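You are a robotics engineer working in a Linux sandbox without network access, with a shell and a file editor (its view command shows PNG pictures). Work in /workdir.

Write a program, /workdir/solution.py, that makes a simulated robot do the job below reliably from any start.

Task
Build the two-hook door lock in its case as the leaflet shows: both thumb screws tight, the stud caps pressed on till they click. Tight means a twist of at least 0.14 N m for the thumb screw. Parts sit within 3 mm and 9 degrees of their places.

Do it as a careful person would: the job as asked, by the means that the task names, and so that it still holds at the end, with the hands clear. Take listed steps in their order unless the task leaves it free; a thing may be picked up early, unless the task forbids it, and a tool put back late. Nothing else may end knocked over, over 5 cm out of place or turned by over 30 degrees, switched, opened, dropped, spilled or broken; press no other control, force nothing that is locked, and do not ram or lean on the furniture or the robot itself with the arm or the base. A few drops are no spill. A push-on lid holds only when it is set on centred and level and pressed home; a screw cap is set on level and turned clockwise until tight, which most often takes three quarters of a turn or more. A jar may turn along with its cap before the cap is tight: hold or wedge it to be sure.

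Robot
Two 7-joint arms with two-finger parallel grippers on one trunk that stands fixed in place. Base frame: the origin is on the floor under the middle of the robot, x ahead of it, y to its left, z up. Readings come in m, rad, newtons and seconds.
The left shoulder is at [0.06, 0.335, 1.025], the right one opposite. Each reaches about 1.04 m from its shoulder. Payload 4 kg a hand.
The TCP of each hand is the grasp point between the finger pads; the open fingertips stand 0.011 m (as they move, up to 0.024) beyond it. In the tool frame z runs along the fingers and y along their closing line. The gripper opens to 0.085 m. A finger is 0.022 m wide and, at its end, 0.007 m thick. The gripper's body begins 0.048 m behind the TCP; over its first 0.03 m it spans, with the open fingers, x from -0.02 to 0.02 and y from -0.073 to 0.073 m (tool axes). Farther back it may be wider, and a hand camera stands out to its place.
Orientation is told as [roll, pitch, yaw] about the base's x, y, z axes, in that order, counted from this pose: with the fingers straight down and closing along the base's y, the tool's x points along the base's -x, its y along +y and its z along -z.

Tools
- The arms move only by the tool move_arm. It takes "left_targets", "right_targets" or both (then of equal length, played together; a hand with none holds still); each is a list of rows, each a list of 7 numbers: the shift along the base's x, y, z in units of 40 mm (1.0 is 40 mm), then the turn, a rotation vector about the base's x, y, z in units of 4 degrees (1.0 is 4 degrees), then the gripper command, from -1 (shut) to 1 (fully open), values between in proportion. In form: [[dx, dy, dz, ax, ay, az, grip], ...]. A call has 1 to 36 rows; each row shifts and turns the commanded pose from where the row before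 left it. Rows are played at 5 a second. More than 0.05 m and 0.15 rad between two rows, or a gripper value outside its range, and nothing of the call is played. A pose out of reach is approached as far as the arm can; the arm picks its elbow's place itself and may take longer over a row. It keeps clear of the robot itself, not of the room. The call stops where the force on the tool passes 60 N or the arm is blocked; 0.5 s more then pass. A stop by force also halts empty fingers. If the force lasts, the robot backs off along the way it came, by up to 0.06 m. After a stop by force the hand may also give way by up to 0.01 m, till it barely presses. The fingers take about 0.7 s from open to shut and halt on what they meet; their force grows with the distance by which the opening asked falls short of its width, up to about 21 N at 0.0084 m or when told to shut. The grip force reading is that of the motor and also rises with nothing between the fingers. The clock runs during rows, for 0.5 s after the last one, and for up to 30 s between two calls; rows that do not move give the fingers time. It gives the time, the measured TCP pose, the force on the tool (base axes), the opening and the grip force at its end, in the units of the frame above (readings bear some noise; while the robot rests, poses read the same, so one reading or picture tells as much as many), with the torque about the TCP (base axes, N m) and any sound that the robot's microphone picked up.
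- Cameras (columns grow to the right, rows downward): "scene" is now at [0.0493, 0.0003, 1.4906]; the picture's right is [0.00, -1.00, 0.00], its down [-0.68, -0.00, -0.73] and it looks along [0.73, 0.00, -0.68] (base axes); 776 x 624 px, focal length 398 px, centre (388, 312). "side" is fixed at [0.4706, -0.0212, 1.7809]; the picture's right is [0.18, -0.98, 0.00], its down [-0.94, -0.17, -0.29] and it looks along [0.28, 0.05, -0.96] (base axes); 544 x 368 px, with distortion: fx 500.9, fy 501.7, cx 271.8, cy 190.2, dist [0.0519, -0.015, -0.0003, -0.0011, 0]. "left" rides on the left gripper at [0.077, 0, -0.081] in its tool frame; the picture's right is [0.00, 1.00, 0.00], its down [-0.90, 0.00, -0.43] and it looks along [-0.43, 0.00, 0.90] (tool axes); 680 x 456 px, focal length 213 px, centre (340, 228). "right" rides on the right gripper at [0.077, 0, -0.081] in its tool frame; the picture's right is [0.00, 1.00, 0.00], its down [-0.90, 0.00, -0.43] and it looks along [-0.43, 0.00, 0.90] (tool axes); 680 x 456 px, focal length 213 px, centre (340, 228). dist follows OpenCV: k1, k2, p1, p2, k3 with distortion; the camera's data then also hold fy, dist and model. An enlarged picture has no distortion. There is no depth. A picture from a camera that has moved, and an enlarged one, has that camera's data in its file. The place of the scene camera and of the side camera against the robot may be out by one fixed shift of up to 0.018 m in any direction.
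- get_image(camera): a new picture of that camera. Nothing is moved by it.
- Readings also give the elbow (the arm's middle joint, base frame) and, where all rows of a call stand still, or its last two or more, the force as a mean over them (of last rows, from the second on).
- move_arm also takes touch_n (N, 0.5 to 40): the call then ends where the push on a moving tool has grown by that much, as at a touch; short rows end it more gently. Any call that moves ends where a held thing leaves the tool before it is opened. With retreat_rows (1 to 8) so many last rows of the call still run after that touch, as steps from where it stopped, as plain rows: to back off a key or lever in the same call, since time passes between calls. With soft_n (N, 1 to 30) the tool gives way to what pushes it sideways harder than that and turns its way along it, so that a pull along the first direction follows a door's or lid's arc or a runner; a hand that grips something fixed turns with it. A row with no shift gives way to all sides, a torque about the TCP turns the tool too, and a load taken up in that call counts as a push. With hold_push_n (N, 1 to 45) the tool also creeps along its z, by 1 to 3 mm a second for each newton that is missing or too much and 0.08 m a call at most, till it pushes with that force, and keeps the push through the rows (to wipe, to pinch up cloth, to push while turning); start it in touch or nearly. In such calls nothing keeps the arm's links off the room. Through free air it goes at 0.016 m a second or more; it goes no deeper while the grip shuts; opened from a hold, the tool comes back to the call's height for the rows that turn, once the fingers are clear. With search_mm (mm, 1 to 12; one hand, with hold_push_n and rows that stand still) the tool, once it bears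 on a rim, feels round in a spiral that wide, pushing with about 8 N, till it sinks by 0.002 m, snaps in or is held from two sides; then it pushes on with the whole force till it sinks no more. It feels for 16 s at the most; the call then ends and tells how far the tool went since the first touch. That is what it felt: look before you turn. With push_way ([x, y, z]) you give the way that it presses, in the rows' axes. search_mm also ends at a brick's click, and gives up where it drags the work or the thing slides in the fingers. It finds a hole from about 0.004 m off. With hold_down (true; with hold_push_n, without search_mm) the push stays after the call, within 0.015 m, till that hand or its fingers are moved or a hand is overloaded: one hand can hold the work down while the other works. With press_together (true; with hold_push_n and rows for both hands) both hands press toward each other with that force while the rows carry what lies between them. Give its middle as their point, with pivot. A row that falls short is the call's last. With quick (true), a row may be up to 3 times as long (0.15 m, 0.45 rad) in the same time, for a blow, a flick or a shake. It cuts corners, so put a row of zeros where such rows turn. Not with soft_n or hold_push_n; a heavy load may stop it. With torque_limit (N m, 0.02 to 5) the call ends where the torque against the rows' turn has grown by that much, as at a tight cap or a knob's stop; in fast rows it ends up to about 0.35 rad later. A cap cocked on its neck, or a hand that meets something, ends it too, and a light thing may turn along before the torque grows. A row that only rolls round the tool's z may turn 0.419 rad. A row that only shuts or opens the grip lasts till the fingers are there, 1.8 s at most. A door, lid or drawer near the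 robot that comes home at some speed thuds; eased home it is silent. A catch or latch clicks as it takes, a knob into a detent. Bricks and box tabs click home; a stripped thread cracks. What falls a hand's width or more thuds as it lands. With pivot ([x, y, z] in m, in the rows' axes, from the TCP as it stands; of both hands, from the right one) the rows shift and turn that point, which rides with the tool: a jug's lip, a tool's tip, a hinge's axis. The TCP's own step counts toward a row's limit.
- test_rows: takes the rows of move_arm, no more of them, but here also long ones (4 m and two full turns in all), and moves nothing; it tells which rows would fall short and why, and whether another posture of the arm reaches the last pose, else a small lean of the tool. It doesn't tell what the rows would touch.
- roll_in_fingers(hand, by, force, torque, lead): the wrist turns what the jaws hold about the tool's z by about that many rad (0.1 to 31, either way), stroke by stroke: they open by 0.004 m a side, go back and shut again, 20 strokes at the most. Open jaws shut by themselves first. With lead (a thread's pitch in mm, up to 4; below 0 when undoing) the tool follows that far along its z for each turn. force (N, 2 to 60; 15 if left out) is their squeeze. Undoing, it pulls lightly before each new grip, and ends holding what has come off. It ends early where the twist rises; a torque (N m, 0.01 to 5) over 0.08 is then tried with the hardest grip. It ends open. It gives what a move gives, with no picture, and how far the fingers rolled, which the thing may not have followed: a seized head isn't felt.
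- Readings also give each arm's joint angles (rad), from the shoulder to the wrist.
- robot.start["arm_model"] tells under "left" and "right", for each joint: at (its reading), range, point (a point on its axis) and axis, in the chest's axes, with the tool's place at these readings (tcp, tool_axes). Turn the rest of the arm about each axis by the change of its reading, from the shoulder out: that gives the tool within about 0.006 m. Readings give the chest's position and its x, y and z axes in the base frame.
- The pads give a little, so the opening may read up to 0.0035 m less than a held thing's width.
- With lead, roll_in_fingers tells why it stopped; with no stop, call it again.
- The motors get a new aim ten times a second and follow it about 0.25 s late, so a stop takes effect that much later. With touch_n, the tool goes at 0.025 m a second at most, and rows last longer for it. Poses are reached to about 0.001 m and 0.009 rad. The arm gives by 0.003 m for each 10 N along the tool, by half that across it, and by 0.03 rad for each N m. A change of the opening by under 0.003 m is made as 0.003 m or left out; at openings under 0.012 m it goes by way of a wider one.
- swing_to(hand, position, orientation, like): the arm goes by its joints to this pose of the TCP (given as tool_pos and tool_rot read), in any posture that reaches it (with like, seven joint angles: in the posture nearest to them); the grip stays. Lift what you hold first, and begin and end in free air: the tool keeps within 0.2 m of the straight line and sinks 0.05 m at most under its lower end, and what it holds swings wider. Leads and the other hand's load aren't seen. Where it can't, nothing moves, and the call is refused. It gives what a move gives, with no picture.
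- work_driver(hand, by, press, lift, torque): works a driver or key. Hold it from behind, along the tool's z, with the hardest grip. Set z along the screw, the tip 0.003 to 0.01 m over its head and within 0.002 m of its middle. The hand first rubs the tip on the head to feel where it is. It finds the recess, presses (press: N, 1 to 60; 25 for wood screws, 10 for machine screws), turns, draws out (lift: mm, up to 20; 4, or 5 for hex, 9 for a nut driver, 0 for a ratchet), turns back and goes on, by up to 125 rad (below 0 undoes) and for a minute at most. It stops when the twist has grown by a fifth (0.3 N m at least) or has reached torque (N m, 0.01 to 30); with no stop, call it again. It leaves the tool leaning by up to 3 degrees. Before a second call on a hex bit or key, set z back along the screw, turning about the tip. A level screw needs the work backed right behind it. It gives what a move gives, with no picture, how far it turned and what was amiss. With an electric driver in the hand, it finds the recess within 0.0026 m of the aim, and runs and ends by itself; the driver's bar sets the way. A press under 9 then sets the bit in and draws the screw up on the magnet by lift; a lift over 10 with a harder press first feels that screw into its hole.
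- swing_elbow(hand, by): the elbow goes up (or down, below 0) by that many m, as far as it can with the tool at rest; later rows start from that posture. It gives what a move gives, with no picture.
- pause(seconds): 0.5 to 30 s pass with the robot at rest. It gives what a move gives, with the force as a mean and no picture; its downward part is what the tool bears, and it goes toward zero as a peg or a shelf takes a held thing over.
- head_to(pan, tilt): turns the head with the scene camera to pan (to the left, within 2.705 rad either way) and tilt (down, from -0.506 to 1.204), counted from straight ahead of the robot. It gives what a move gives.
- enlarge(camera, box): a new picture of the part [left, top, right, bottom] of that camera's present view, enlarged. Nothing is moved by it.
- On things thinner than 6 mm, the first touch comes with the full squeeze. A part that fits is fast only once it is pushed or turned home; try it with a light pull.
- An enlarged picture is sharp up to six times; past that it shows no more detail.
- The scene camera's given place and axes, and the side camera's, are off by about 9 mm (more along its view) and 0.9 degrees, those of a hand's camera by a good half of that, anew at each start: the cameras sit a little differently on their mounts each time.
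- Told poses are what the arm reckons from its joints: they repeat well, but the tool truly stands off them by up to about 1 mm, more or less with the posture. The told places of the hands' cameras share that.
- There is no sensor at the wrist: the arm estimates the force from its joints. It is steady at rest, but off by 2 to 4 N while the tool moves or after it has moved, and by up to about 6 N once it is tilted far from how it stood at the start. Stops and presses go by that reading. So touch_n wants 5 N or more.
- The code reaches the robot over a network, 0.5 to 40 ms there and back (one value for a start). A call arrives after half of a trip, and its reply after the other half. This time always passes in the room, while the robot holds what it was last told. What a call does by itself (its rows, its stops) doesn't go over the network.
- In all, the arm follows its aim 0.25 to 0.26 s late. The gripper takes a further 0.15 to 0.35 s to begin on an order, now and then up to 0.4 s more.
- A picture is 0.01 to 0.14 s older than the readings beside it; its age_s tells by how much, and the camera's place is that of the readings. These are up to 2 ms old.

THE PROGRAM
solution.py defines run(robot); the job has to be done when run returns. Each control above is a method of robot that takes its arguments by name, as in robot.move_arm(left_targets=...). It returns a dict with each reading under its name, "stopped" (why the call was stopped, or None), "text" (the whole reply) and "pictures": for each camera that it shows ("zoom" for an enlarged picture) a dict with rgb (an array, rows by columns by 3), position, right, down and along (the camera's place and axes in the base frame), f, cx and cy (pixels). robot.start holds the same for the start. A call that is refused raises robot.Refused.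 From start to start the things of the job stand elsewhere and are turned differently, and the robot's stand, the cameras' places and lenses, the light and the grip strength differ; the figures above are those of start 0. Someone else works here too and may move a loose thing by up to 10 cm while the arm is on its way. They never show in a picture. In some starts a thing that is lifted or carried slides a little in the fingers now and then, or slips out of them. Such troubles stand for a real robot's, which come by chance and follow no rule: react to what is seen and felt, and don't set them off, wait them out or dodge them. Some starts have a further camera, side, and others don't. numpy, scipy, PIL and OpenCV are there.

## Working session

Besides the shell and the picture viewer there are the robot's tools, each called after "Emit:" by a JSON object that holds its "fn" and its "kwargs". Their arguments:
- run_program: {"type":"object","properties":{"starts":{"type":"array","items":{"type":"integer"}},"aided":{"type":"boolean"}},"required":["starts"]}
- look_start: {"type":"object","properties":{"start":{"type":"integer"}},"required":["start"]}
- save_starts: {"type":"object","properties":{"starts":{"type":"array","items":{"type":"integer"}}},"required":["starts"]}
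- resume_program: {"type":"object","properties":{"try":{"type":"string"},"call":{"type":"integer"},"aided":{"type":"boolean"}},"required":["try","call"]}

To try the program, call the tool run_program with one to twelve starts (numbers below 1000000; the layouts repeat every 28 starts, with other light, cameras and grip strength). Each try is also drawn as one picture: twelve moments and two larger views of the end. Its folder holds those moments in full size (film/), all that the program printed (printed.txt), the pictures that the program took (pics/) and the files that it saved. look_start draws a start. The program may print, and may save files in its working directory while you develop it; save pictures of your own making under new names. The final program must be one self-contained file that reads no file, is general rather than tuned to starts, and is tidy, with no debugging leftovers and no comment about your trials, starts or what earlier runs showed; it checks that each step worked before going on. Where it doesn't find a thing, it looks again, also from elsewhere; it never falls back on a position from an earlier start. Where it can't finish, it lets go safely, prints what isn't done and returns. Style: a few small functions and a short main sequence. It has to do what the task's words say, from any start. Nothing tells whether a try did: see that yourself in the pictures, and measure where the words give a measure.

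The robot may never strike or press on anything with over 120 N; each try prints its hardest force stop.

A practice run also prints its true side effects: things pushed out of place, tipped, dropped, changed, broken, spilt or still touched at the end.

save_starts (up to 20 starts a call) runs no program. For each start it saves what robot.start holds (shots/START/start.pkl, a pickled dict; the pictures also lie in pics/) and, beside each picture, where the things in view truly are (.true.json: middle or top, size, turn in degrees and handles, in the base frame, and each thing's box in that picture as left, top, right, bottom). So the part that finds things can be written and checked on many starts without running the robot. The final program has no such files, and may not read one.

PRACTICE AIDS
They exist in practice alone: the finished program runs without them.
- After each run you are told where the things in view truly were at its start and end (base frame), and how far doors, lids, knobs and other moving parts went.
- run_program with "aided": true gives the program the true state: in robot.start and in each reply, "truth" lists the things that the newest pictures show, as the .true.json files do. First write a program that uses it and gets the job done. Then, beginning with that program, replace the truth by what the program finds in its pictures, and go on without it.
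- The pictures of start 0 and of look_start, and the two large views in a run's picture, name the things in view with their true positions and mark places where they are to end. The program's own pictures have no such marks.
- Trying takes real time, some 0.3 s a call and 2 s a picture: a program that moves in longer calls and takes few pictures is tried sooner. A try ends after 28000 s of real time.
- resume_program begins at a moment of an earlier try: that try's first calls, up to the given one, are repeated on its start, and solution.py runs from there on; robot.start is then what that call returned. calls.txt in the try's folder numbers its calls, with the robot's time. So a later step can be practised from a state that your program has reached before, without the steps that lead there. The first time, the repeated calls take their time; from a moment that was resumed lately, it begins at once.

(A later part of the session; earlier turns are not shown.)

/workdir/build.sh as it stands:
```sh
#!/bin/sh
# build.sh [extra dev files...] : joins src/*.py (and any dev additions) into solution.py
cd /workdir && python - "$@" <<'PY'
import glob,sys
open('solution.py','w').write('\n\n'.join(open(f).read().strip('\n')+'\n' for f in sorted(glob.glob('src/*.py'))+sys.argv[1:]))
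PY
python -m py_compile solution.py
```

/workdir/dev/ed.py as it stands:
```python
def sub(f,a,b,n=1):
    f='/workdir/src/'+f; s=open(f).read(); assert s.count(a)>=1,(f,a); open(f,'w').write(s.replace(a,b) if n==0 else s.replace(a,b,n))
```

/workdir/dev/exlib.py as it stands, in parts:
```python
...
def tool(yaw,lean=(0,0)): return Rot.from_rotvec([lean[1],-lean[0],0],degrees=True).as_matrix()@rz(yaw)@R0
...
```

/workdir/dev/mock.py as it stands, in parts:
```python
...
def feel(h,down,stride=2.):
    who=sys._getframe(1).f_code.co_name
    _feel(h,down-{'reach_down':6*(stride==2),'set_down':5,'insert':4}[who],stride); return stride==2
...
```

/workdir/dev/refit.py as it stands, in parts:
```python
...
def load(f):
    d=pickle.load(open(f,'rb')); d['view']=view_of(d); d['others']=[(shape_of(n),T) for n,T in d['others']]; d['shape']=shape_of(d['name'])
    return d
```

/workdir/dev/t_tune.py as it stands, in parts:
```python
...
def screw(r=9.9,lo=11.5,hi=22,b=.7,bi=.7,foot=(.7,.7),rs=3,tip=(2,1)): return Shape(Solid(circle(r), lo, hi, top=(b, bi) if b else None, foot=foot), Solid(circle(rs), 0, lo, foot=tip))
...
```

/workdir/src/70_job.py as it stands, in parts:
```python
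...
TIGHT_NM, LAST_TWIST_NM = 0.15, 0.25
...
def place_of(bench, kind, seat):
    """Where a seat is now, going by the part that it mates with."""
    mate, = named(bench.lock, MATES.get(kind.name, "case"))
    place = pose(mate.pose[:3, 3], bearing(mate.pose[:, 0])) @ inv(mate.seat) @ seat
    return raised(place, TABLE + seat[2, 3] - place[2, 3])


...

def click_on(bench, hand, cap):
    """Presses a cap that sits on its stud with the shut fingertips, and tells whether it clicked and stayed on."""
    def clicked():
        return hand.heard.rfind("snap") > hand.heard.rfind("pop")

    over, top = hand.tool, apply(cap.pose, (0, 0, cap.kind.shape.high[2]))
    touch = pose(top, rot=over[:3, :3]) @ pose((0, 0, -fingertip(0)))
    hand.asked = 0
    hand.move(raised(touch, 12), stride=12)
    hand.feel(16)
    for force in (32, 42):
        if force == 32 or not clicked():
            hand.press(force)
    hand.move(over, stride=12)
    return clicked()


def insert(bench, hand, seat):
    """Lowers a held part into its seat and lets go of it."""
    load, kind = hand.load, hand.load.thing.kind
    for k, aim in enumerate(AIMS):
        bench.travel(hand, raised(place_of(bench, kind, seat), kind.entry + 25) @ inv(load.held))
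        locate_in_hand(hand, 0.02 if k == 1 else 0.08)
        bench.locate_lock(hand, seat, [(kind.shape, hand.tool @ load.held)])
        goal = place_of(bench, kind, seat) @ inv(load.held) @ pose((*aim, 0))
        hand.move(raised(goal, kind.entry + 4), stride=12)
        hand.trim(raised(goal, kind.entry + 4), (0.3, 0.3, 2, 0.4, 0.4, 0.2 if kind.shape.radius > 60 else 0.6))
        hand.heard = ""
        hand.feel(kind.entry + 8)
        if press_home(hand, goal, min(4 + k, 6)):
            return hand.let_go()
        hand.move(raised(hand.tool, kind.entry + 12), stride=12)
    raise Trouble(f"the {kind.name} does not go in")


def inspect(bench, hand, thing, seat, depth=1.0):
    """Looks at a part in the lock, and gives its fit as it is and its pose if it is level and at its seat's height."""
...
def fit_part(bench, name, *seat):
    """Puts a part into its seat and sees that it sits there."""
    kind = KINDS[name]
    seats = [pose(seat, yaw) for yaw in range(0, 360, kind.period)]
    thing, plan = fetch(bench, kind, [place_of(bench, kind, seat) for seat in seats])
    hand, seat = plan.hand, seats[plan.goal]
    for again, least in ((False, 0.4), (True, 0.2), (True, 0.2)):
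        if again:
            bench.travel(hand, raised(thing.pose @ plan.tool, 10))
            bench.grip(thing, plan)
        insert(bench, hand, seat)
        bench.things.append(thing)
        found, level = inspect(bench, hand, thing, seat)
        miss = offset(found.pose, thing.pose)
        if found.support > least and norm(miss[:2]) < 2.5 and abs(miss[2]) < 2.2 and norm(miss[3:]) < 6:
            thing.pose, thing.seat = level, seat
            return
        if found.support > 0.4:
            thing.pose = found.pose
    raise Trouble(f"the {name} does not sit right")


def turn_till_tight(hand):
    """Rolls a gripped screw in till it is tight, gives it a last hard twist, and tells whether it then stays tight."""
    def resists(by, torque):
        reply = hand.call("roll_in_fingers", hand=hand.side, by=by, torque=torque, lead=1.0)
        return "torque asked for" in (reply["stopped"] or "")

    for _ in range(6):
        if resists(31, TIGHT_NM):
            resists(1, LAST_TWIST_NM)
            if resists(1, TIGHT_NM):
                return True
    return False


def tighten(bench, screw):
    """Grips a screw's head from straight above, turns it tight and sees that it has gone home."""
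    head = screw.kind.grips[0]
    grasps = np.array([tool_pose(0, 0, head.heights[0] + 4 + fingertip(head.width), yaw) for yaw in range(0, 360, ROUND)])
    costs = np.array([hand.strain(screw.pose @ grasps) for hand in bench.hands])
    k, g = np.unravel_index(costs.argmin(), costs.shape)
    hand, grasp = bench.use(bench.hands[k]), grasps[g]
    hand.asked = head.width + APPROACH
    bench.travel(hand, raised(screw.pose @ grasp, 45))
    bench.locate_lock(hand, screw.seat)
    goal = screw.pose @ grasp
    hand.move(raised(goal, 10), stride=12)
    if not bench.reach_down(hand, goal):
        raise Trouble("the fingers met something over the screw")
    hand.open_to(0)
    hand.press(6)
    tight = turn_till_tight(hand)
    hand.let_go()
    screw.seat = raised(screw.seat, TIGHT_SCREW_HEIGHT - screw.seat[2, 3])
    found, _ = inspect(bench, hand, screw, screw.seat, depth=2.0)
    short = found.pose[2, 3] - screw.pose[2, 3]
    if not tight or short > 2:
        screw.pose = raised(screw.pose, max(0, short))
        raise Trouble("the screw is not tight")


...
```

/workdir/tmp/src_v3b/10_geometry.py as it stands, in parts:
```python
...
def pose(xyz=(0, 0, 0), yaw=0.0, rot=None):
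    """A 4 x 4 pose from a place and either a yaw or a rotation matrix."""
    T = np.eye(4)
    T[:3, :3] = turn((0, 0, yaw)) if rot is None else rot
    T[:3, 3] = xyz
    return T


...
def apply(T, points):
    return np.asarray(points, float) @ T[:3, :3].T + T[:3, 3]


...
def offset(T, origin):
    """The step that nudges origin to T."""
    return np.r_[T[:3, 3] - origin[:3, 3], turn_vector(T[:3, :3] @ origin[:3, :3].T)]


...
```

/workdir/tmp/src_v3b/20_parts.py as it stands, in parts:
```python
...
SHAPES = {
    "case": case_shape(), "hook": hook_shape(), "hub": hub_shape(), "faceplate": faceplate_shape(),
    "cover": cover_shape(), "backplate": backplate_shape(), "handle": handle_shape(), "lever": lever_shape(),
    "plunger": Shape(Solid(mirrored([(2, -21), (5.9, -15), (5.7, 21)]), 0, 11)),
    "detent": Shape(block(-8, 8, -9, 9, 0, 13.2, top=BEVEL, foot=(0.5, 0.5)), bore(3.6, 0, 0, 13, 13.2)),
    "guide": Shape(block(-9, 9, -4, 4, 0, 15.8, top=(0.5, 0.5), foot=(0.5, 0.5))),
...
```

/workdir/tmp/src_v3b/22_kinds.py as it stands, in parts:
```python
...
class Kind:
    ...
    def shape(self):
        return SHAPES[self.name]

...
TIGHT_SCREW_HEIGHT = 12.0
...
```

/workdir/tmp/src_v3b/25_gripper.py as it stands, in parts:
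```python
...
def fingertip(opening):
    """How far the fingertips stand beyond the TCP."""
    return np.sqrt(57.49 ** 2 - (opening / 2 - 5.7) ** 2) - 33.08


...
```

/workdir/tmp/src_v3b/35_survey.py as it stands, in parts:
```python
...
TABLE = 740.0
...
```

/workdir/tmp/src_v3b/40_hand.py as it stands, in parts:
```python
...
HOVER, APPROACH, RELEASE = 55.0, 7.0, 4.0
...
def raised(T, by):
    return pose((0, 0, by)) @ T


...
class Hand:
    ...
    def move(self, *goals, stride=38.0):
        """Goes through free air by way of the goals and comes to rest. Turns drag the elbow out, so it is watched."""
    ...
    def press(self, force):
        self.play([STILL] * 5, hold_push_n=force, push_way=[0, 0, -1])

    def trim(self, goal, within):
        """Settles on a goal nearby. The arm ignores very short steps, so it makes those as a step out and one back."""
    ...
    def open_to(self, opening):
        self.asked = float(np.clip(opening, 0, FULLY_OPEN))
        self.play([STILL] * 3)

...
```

```bash
cd /workdir && python - <<'E'
import sys; sys.path.insert(0,'dev')
from ed import sub
sub('70_job.py','''def click_on(bench, hand, cap):
    """Presses a cap that sits on its stud with the shut fingertips, and tells whether it clicked and stayed on."""
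    def clicked():
        return hand.heard.rfind("snap") > hand.heard.rfind("pop")

    over, top = hand.tool, apply(cap.pose, (0, 0, cap.kind.shape.high[2]))
    touch = pose(top, rot=over[:3, :3]) @ pose((0, 0, -fingertip(0)))
    hand.asked = 0
    hand.move(raised(touch, 12), stride=12)
    hand.feel(16)
    for force in (32, 42):
        if force == 32 or not clicked():
            hand.press(force)
    hand.move(over, stride=12)
    return clicked()
''','''def click_on(hand, place):
    """Presses the cap at a place with the shut fingertips, and tells whether it has clicked and not popped off since."""
    def clicked():
        return hand.heard.rfind("snap") > hand.heard.rfind("pop")

    over, opening = hand.tool, hand.asked
    touch = pose(apply(place, SHAPES["cap"].high * Z), rot=over[:3, :3]) @ pose((0, 0, -fingertip(0)))
    hand.open_to(0)
    hand.move(raised(touch, 12), stride=12)
    hand.feel(16)
    for force in (32, 42):
        if not clicked():
            hand.press(force)
    hand.move(raised(touch, 20), over, stride=12)
    hand.open_to(opening)
    return clicked()
''')
sub('70_job.py','''        bench.things.append(thing)
        found, level = inspect(bench, hand, thing, seat)
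        miss = offset(found.pose, thing.pose)
        if found.support > least and norm''','''        home = name != "cap" or click_on(hand, place_of(bench, kind, seat))
        bench.things.append(thing)
        found, level = inspect(bench, hand, thing, seat)
        miss = offset(found.pose, thing.pose)
        if home and found.support > least and norm''')
sub('70_job.py','''def turn_till_tight(hand):
    """Rolls a gripped screw in till it is tight, gives it a last hard twist, and tells whether it then stays tight."""
''','''def turn_till_tight(hand, travel):
    """Rolls a gripped screw in till it is tight, gives it a last hard twist, and tells whether it then stays tight.

    Between the rolls the open fingers follow the head down, by its travel at most."""
''')
sub('70_job.py','''    for _ in range(6):
        if resists(31, TIGHT_NM):
            resists(1, LAST_TWIST_NM)
            if resists(1, TIGHT_NM):
                return True
    return False
''','''    start = hand.tool[2, 3]
    for rolls in range(1, 7):
        if resists(31, TIGHT_NM):
            resists(1, LAST_TWIST_NM)
            if resists(1, TIGHT_NM):
                return True
        hand.trim(raised(hand.tool, start - min(2 * rolls, travel) - hand.tool[2, 3]), (2, 2, 0.6, 2, 2, 2))
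    return False
''')
sub('70_job.py','''    tight = turn_till_tight(hand)
''','''    hand.asked = head.width + APPROACH
    tight = turn_till_tight(hand, screw.pose[2, 3] - TABLE - TIGHT_SCREW_HEIGHT)
''')
sub('70_job.py','''        hand.heard = ""
        hand.feel(kind.entry + 8)''','''        hand.feel(kind.entry + 8)''')
sub('70_job.py','''    load, kind = hand.load, hand.load.thing.kind
    for k, aim''','''    load, kind, hand.heard = hand.load, hand.load.thing.kind, ""
    for k, aim''')
E
cat dev/mock.py | head -90
```

```text
import sys; sys.path.insert(0,'/workdir/dev')
for f in sorted(__import__('glob').glob('/workdir/src/*.py')): exec(compile(open(f).read(),f,'exec'))
import pickle,time
np.set_printoptions(suppress=True,linewidth=200,precision=1)
FOUND=pickle.load(open('/workdir/dev/found.pkl','rb')); MOUNT=pickle.load(open('/workdir/dev/mounts.pkl','rb'))
G={}
class Fake:
    class Refused(Exception): pass
    def __init__(s):
        s.T={'left':tool_pose(431,160,1064,0),'right':tool_pose(500,-200,1013,0)}; s.o={'left':85.2,'right':85.2}; s.t=0; s.start=s.reply(); s.start['chest position']=[0,0,1.025]; s.hits=set()
    def reply(s,**k):
        r=dict(stopped=None); r.update(k)
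        for side,T in s.T.items():
            r[side+'_tool_pos']=T[:3,3]/1e3; r[side+'_tool_rot']=Rotation.from_matrix(T[:3,:3]@DOWN).as_euler('xyz'); r[side+'_opening']=s.o[side]/1e3; r[side+'_joint angles']=[0]*7; r[side+'_elbow']=[.3,0,1.3]
        return r
    def check(s,side):
        b=G['bench']; h=b.hands[side=='right']; T=s.T[side]
        if not b.table or T[2,3]>TABLE+330: return
        for name,p in [(t.kind.name,t.skin) for t in b.things if norm(t.middle[:2]-T[:2,3])<300]+[('leaflet',b.table.backdrop)]:
            q=apply(inv(T),p)
            for i,(lo,hi) in enumerate(gripper_boxes(s.o[side])):
                if np.all((q>lo+.3)&(q<hi-.3),1).any(): s.hits.add((name,i))
            if h.load and name!='leaflet':
                sh=h.load.thing.kind.shape; c=np.round((apply(inv(T@h.load.held),p)-sh.corner)/VOXEL).astype(int); c=c[np.all((c>=0)&(c<sh.core.shape),1)]
                if len(c) and sh.core[c[:,0],c[:,1],c[:,2]].sum()>3: s.hits.add((name,h.load.thing.kind.name))
        if tip_height(T,s.o[side])<-.3: s.hits.add(('table',0))
    def move_arm(s,left_targets=None,right_targets=None,**k):
        side='left' if left_targets else 'right'; rows=left_targets or right_targets; assert len(rows)<=36
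        for r in rows:
            st=np.array(r[:6])*ROW_UNITS; assert norm(st[:3])<=50 and norm(st[3:])<=8.6,st; assert -1<=r[6]<=1
            s.T[side]=nudge(s.T[side],st); s.o[side]=(r[6]+1)/2*85.2 or G['width']; s.t+=.2
            if CHECK and norm(st)>0: s.check(side)
        s.t+=.5
        return s.reply(**({'heard':'snap'} if k.get('hold_push_n',0)>25 else {}))
    def swing_to(s,hand,position,orientation,like):
        s.T[hand]=tool_pose(*np.array(position)*1e3,np.degrees(orientation[2])); s.t+=5; return s.reply()
    def roll_in_fingers(s,hand,**k): s.o[hand]=29.6; return s.reply(stopped='rose to the torque asked for')
def fit(shape,guess,spread,views,others=()): return Fit(guess,.8,100)
Hand.look=lambda *a:None
credit=lambda s,f,v:f.evidence
def gauge(h): h.mount=MOUNT[0,h.side]
Hand.gauge_camera=gauge
_feel=Hand.feel
def feel(h,down,stride=2.):
    who=sys._getframe(1).f_code.co_name
    _feel(h,down-{'reach_down':6*(stride==2),'set_down':5,'insert':4}[who],stride); return stride==2
Hand.feel=feel
def survey(b,afresh=False):
    if b.table: return
    th,top,leaf=FOUND[G['k']]; b.things=[Thing(KINDS[n],T) for n,T in th]; b.table=Table.__new__(Table); b.table.top,b.table.backdrop=top.copy(),leaf
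    for h in b.hands: h.bound=max(OWN_HALF_WIDTH,b.table.half_width(h.sign)-60)
Bench.survey=survey
_grip=Bench.grip
def grip(b,t,p):
    G['width']=p.hold.grip.width; s=p.hand.stance(t.pose@p.tool); G['out'].append(f"{t.kind.name[:4]}:{p.hand.side[0]}{p.hold.grip.width:g}/{s[4]:.0f}/{p.cost:.0f}"); _grip(b,t,p)
Bench.grip=grip
_sd=Bench.set_down
def sd(b,h,spot): G['out'][-1]+='>TABLE'+('' if spot[2,2]>.99 else '(lying)'); _sd(b,h,spot)
Bench.set_down=sd
_bi=Bench.__init__
def bi(b,r): _bi(b,r); G['bench']=b
Bench.__init__=bi
_tg=tighten
def tighten(b,s): G['width']=19.8; _tg(b,s)
CHECK=True
if __name__=='__main__':
    for k in [int(a) for a in sys.argv[1:]] or FOUND:
        G.update(k=k,out=[]); r=Fake(); t0=time.time(); run(r); b=G['bench']
        print(k,'site',b.site[:2,3],f'{bearing(b.site[:,0]):.0f}',' '.join(G['out']),f'robot {r.t:.0f}s cpu {time.time()-t0:.0f}s',r.hits)
```

```bash
cd /workdir && sed -i "s/'insert':4}/'insert':4,'click_on':4}/" dev/mock.py && timeout 300 python dev/mock.py 0 3 8 && ./build.sh dev/harness.py
```

```text
The lock is built.
0 site [610.  40.] -90 guid:l18/0/4>TABLE face:r4/0/6>TABLE case:r62/-30/11>TABLE plun:l12/0/2 dete:l18/0/3 guid:l18/0/2 guid:l18/0/2 hub:l34.8/0/3 hook:l22/0/2 hook:l22/0/4 bar:l13/1/2 face:r4/0/1 cove:l6/-10/12 scre:l19.8/0/1 scre:r19.8/0/1 back:r48/10/3 spin:r8/20/4 leve:r19/0/1 cyli:r17/0/1 hand:r14/0/1 cap:l14/0/1 cap:r14/10/3 robot 844s cpu 28s {('plunger', 1), ('case', 'screw'), ('case', 3), ('detent', 4), ('stand', 'spindle')}
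The lock is built.
3 site [600.   0.] 100 hook:l22/0/4>TABLE case:l62/0/4>TABLE plun:l12/0/2 dete:l16/0/1 guid:l18/0/2 guid:l18/0/3 hub:l34.8/-10/6 hook:l22/0/2 hook:l22/0/3 bar:l13/-0/2 face:l4/0/1 cove:l58/-17/7 scre:r19.8/0/1 scre:r19.8/0/2 back:r48/0/1 spin:r8/10/3 leve:r19/0/1 cyli:r17/0/1 hand:r14/0/2 cap:r14/0/1 cap:r14/-20/6 robot 752s cpu 22s {('faceplate', 3), ('plunger', 1), ('case', 'screw'), ('detent', 1), ('stand', 'spindle')}
The lock is built.
8 site [ 660. -130.] 70 case:r62/0/4>TABLE plun:r42/10/8 dete:r18/0/1 guid:r18/0/2 guid:l18/0/5>TABLE guid:r18/0/3 hub:r34.8/0/3 hook:r22/0/2 hook:l22/10/4 bar:r13/20/7 face:r4/0/1 cove:l6/4/17>TABLE cove:r58/0/4 scre:r19.8/0/1 scre:r19.8/-10/3 back:r48/0/1 spin:r8/10/3 leve:r37.4982/40/23>TABLE leve:r19/0/1 cyli:r17/0/1 hand:r14/0/1 cap:r14/20/4 cap:r14/20/4 robot 830s cpu 29s {('case', 'screw'), ('detent', 1), ('plunger', 4), ('case', 0), ('stand', 'spindle')}
```

Emit:
{"fn": "run_program", "kwargs": {"starts": [18,19,20,21]}}

```text
start 18: the program ran to its end; ended at 182 s after 163 calls; force stops 0; side effects: none; picture: runs/023_start18/film.png
truly, at the start (base frame, m): lock case middle [0.646, -0.066, 0.754], turned -70.0 degrees; lock hook middle [0.633, 0.155, 0.748], turned -177.0 degrees; guide block middle [0.652, 0.084, 0.748], turned -29.0 degrees; lock hook middle [0.532, 0.176, 0.748], turned -175.0 degrees; guide block middle [0.587, 0.116, 0.748], turned 14.0 degrees; drive hub middle [0.527, 0.329, 0.748], turned 125.0 degrees; strike plunger middle [0.6, 0.256, 0.745], turned 13.0 degrees; detent block middle [0.809, 0.119, 0.747], turned -6.0 degrees; drive bar middle [0.686, 0.202, 0.753], turned -90.0 degrees; faceplate middle [0.532, -0.036, 0.749], turned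 -94.0 degrees; lock cover middle [0.732, 0.351, 0.754], turned 174.0 degrees; square spindle middle [0.785, -0.355, 0.765], turned -90.0 degrees; backplate middle [0.761, -0.462, 0.744], turned 52.0 degrees; key cylinder middle [0.546, -0.309, 0.751], turned 169.0 degrees; thumb lever middle [0.526, -0.396, 0.748], turned -78.0 degrees; pull handle middle [0.65, -0.288, 0.761], turned 62.0 degrees
truly, at the end (base frame, m): lock case middle [0.646, -0.066, 0.754], turned -70.0 degrees; lock hook middle [0.633, 0.155, 0.748], turned -177.0 degrees; guide block middle [0.652, 0.084, 0.748], turned -29.0 degrees; lock hook middle [0.532, 0.176, 0.748], turned -175.0 degrees; guide block middle [0.587, 0.116, 0.748], turned 14.0 degrees; drive hub middle [0.527, 0.329, 0.748], turned 125.0 degrees; strike plunger middle [0.6, 0.256, 0.745], turned 13.0 degrees; detent block middle [0.809, 0.119, 0.747], turned -6.0 degrees; drive bar middle [0.686, 0.202, 0.753], turned -90.0 degrees; faceplate middle [0.532, -0.036, 0.749], turned -94.0 degrees; lock cover middle [0.732, 0.351, 0.754], turned 174.0 degrees; square spindle middle [0.785, -0.355, 0.765], turned -90.0 degrees; backplate middle [0.761, -0.462, 0.744], turned 52.0 degrees; key cylinder middle [0.546, -0.309, 0.751], turned 169.0 degrees; thumb lever middle [0.526, -0.396, 0.748], turned -78.0 degrees; pull handle middle [0.65, -0.288, 0.761], turned 62.0 degrees
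Trouble: the left camera does not show its fingers.
Trouble: the left camera does not show its fingers.
Trouble: the left camera does not show its fingers.
Trouble: the left camera does not show its fingers.
Trouble: the left camera does not show its fingers.
Trouble: the left camera does not show its fingers.
Trouble: the left camera does not show its fingers.
Trouble: the left camera does not show its fingers.
Trouble: the left camera does not show its fingers.
Trouble: the left camera does not show its fingers.
Not done: ready the hands, find the parts, set the case ready, fit the plunger, fit the detent, fit the guide, fit the guide, fit the hub, fit the hook, fit the hook, fit the bar, fit the faceplate, fit the cover, fit the screw, fit the screw, tighten the screws, fit the backplate, fit the spindle, fit the lever, fit the cylinder, fit the handle, fit the cap, fit the cap.

start 19: the program ran to its end; ended at 1823 s after 818 calls; force stops 0; side effects: none; picture: runs/023_start19/film.png
truly, at the start (base frame, m): lock case middle [0.704, -0.025, 0.754], turned -178.0 degrees; lock hook middle [0.616, 0.122, 0.748], turned -101.0 degrees; guide block middle [0.535, 0.238, 0.748], turned 48.0 degrees; lock hook middle [0.62, 0.198, 0.748], turned -117.0 degrees; guide block middle [0.907, 0.224, 0.748], turned 92.0 degrees; drive hub middle [0.674, 0.058, 0.748], turned -156.0 degrees; strike plunger middle [0.512, 0.302, 0.745], turned 178.0 degrees; detent block middle [0.593, 0.041, 0.747], turned -127.0 degrees; drive bar middle [0.696, 0.193, 0.753], turned -81.0 degrees; faceplate middle [0.533, -0.04, 0.749], turned -85.0 degrees; lock cover middle [0.701, 0.349, 0.754], turned -13.0 degrees; square spindle middle [0.785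, -0.355, 0.765], turned -90.0 degrees; backplate middle [0.703, -0.296, 0.744], turned -103.0 degrees; key cylinder middle [0.519, -0.356, 0.751], turned 94.0 degrees; thumb lever middle [0.752, -0.173, 0.748], turned 108.0 degrees; pull handle middle [0.583, -0.252, 0.761], turned -95.0 degrees
truly, at the end (base frame, m): lock case middle [0.59, 0.021, 0.754], turned 90.0 degrees; lock hook middle [0.607, 0.084, 0.751], turned 90.0 degrees; guide block middle [0.567, -0.011, 0.751], turned 91.0 degrees; lock hook middle [0.607, -0.032, 0.751], turned 90.0 degrees; guide block middle [0.567, 0.052, 0.751], turned -90.0 degrees; drive hub middle [0.59, 0.021, 0.751], turned 90.0 degrees; strike plunger middle [0.61, -0.008, 0.748], turned 90.0 degrees; detent block middle [0.601, 0.05, 0.75], turned -89.0 degrees; drive bar middle [0.579, 0.021, 0.755], turned 90.0 degrees; faceplate middle [0.606, 0.02, 0.752], turned 90.0 degrees; lock cover middle [0.588, 0.021, 0.775], turned 90.0 degrees; square spindle middle [0.596, 0.021, 0.765], turned -180.0 degrees; backplate middle [0.586, 0.021, 0.768], turned 90.0 degrees; key cylinder middle [0.594, -0.01, 0.775], turned -89.0 degrees; thumb lever middle [0.597, 0.032, 0.781], turned 90.0 degrees; pull handle middle [0.573, 0.021, 0.794], turned -90.0 degrees
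Trouble: the guide slipped out of the fingers.
Trouble: the hub slipped out of the fingers.
Trouble: the bar slipped out of the fingers.
The lock is built.

start 20: the program ran to its end; ended at 1748 s after 1365 calls; force stops 0; side effects: none; picture: runs/023_start20/film.png
truly, at the start (base frame, m): lock case middle [0.724, -0.044, 0.754], turned -103.0 degrees; lock hook middle [0.558, 0.231, 0.748], turned 136.0 degrees; guide block middle [0.533, 0.315, 0.748], turned 32.0 degrees; lock hook middle [0.631, 0.006, 0.748], turned -4.0 degrees; guide block middle [0.686, 0.338, 0.748], turned -174.0 degrees; drive hub middle [0.638, 0.219, 0.748], turned -110.0 degrees; strike plunger middle [0.546, 0.396, 0.745], turned -94.0 degrees; detent block middle [0.66, 0.115, 0.747], turned 84.0 degrees; drive bar middle [0.706, 0.178, 0.753], turned -86.0 degrees; faceplate middle [0.532, 0.046, 0.749], turned -98.0 degrees; lock cover middle [0.767, 0.214, 0.764], turned -85.0 degrees; square spindle middle [0.785, -0.355, 0.765], turned -90.0 degrees; backplate middle [0.687, -0.283, 0.744], turned -80.0 degrees; key cylinder middle [0.808, -0.453, 0.751], turned 71.0 degrees; thumb lever middle [0.683, -0.411, 0.748], turned 135.0 degrees; pull handle middle [0.58, -0.181, 0.761], turned 64.0 degrees
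truly, at the end (base frame, m): lock case middle [0.55, 0.04, 0.754], turned 90.0 degrees; lock hook middle [0.558, 0.231, 0.748], turned 136.0 degrees; guide block middle [0.539, 0.064, 0.75], turned 1.0 degrees; lock hook middle [0.631, 0.006, 0.748], turned -4.0 degrees; guide block middle [0.527, 0.008, 0.751], turned -90.0 degrees; drive hub middle [0.638, 0.219, 0.748], turned -110.0 degrees; strike plunger middle [0.57, 0.011, 0.748], turned 89.0 degrees; detent block middle [0.562, 0.068, 0.75], turned 90.0 degrees; drive bar middle [0.706, 0.178, 0.753], turned -86.0 degrees; faceplate middle [0.626, -0.398, 0.755], turned 90.0 degrees; lock cover middle [0.767, 0.214, 0.764], turned -85.0 degrees; square spindle middle [0.785, -0.355, 0.765], turned -90.0 degrees; backplate middle [0.687, -0.283, 0.744], turned -80.0 degrees; key cylinder middle [0.808, -0.453, 0.751], turned 71.0 degrees; thumb lever middle [0.683, -0.411, 0.748], turned 135.0 degrees; pull handle middle [0.578, -0.184, 0.761], turned 65.0 degrees
Trouble: the faceplate slipped out of the fingers.
Trouble: the faceplate slipped out of the fingers.
Trouble: the guide slipped out of the fingers.
Trouble: the fingers did not close on the cover.
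Trouble: no hand can take the guide there.
Trouble: no hand can take the guide there.
Trouble: no hand can take the guide there.
Trouble: no hand can take the guide there.
Trouble: no hand can take the guide there.
Trouble: no hand can take the guide there.
Trouble: no hand can take the guide there.
Trouble: no hand can take the guide there.
Trouble: no hand can take the guide there.
Not done: fit the guide, fit the hub, fit the hook, fit the hook, fit the bar, fit the faceplate, fit the cover, fit the screw, fit the screw, tighten the screws, fit the backplate, fit the spindle, fit the lever, fit the cylinder, fit the handle, fit the cap, fit the cap.

start 21: the program ran to its end; ended at 1800 s after 880 calls; force stops 0; side effects: none; picture: runs/023_start21/film.png
truly, at the start (base frame, m): lock case middle [0.648, 0.052, 0.754], turned 94.0 degrees; lock hook middle [0.755, -0.124, 0.748], turned 62.0 degrees; guide block middle [0.515, 0.099, 0.748], turned -41.0 degrees; lock hook middle [0.553, 0.215, 0.748], turned 10.0 degrees; guide block middle [0.534, 0.429, 0.748], turned -94.0 degrees; drive hub middle [0.84, 0.283, 0.748], turned -156.0 degrees; strike plunger middle [0.557, 0.285, 0.745], turned 59.0 degrees; detent block middle [0.654, 0.389, 0.747], turned 40.0 degrees; drive bar middle [0.678, 0.279, 0.753], turned -84.0 degrees; faceplate middle [0.556, -0.018, 0.749], turned -89.0 degrees; lock cover middle [0.769, 0.307, 0.764], turned -91.0 degrees; square spindle middle [0.785, -0.305, 0.765], turned -90.0 degrees; backplate middle [0.715, -0.248, 0.744], turned -94.0 degrees; key cylinder middle [0.618, -0.312, 0.751], turned 79.0 degrees; thumb lever middle [0.705, -0.416, 0.748], turned 99.0 degrees; pull handle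 middle [0.622, -0.171, 0.761], turned 93.0 degrees
truly, at the end (base frame, m): lock case middle [0.64, 0.03, 0.754], turned 110.0 degrees; lock hook middle [0.634, 0.095, 0.751], turned 111.0 degrees; guide block middle [0.628, -0.008, 0.751], turned 110.0 degrees; lock hook middle [0.674, -0.014, 0.751], turned 110.0 degrees; guide block middle [0.607, 0.053, 0.751], turned -70.0 degrees; drive hub middle [0.64, 0.03, 0.751], turned 110.0 degrees; strike plunger middle [0.669, 0.01, 0.748], turned 111.0 degrees; detent block middle [0.64, 0.061, 0.75], turned 110.0 degrees; drive bar middle [0.629, 0.025, 0.755], turned 110.0 degrees; faceplate middle [0.655, 0.035, 0.752], turned 110.0 degrees; lock cover middle [0.638, 0.029, 0.775], turned 110.0 degrees; square spindle middle [0.645, 0.032, 0.764], turned -70.0 degrees; backplate middle [0.635, 0.029, 0.768], turned 110.0 degrees; thumb lever middle [0.642, 0.042, 0.781], turned 110.0 degrees; pull handle middle [0.623, 0.024, 0.794], turned 110.0 degrees; thumb screw middle [0.591, 0.115, 0.763], turned 134.0 degrees
Trouble: the cover slipped out of the fingers.
Trouble: the fingers did not close on the cover.
Trouble: the cover is not where it was.
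Trouble: the cover slipped out of the fingers.
Trouble: the cap slipped out of the fingers.
The lock is built.
```

```bash
cd /workdir; head -12 runs/023_start18/log.txt; ls runs/023_start18/pics | head -20; grep -h gauge runs/0{15,20,22,23}*/log.txt | awk '{print $NF}' | tr '\n' ' '
```

```text
0s c0 o0 STEP 1 get_ready
8s c1 o0    tuck left [ 203.  407. 1413.]
16s c3 o0    tuck right [ 205. -406. 1413.]
18s c5 o0    tuck left [ 228.  400. 1404.]
20s c7 o0    tuck left [ 253.  389. 1394.]
25s c16 o0    gauge 0.06
25s c16 o0 TROUBLE the left camera does not show its fingers
31s c17 o0    tuck left [ 202.  407. 1413.]
33s c19 o0    tuck right [ 205. -406. 1413.]
35s c21 o0    tuck left [ 230.  397. 1404.]
36s c23 o0    tuck left [ 258.  385. 1392.]
42s c32 o0    gauge 0.04
000_left.json
000_left.png
000_right.json
000_right.png
000_scene.json
000_scene.png
000_side.json
000_side.png
016_left.json
016_left.png
017_zoom.json
017_zoom.png
018_zoom.json
018_zoom.png
019_zoom.json
019_zoom.png
035_left.json
035_left.png
036_zoom.json
036_zoom.png
0.82 0.83 0.91 0.84 0.87 0.82 0.87 0.84 0.83 0.91 0.82 0.83 0.90 0.84 0.82 0.91 0.82 0.68 0.86 0.76 0.88 0.69 0.90 0.89 0.06 0.04 0.09 0.06 0.06 0.06 0.06 0.06 0.06 0.06 0.92 0.64 0.87 0.84 0.91 0.88 
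```

```bash
cd /workdir && ls && wc -l src/*.py
```

```text
__pycache__
build.sh
dev
mont.py
pics
runs
shots
solution.py
src
start0
tmp
   16 src/00_head.py
  203 src/10_geometry.py
  102 src/20_parts.py
  135 src/22_kinds.py
   34 src/25_gripper.py
  209 src/30_vision.py
  218 src/35_survey.py
  227 src/40_hand.py
  198 src/50_plan.py
  285 src/60_bench.py
  220 src/70_job.py
 1847 total
```

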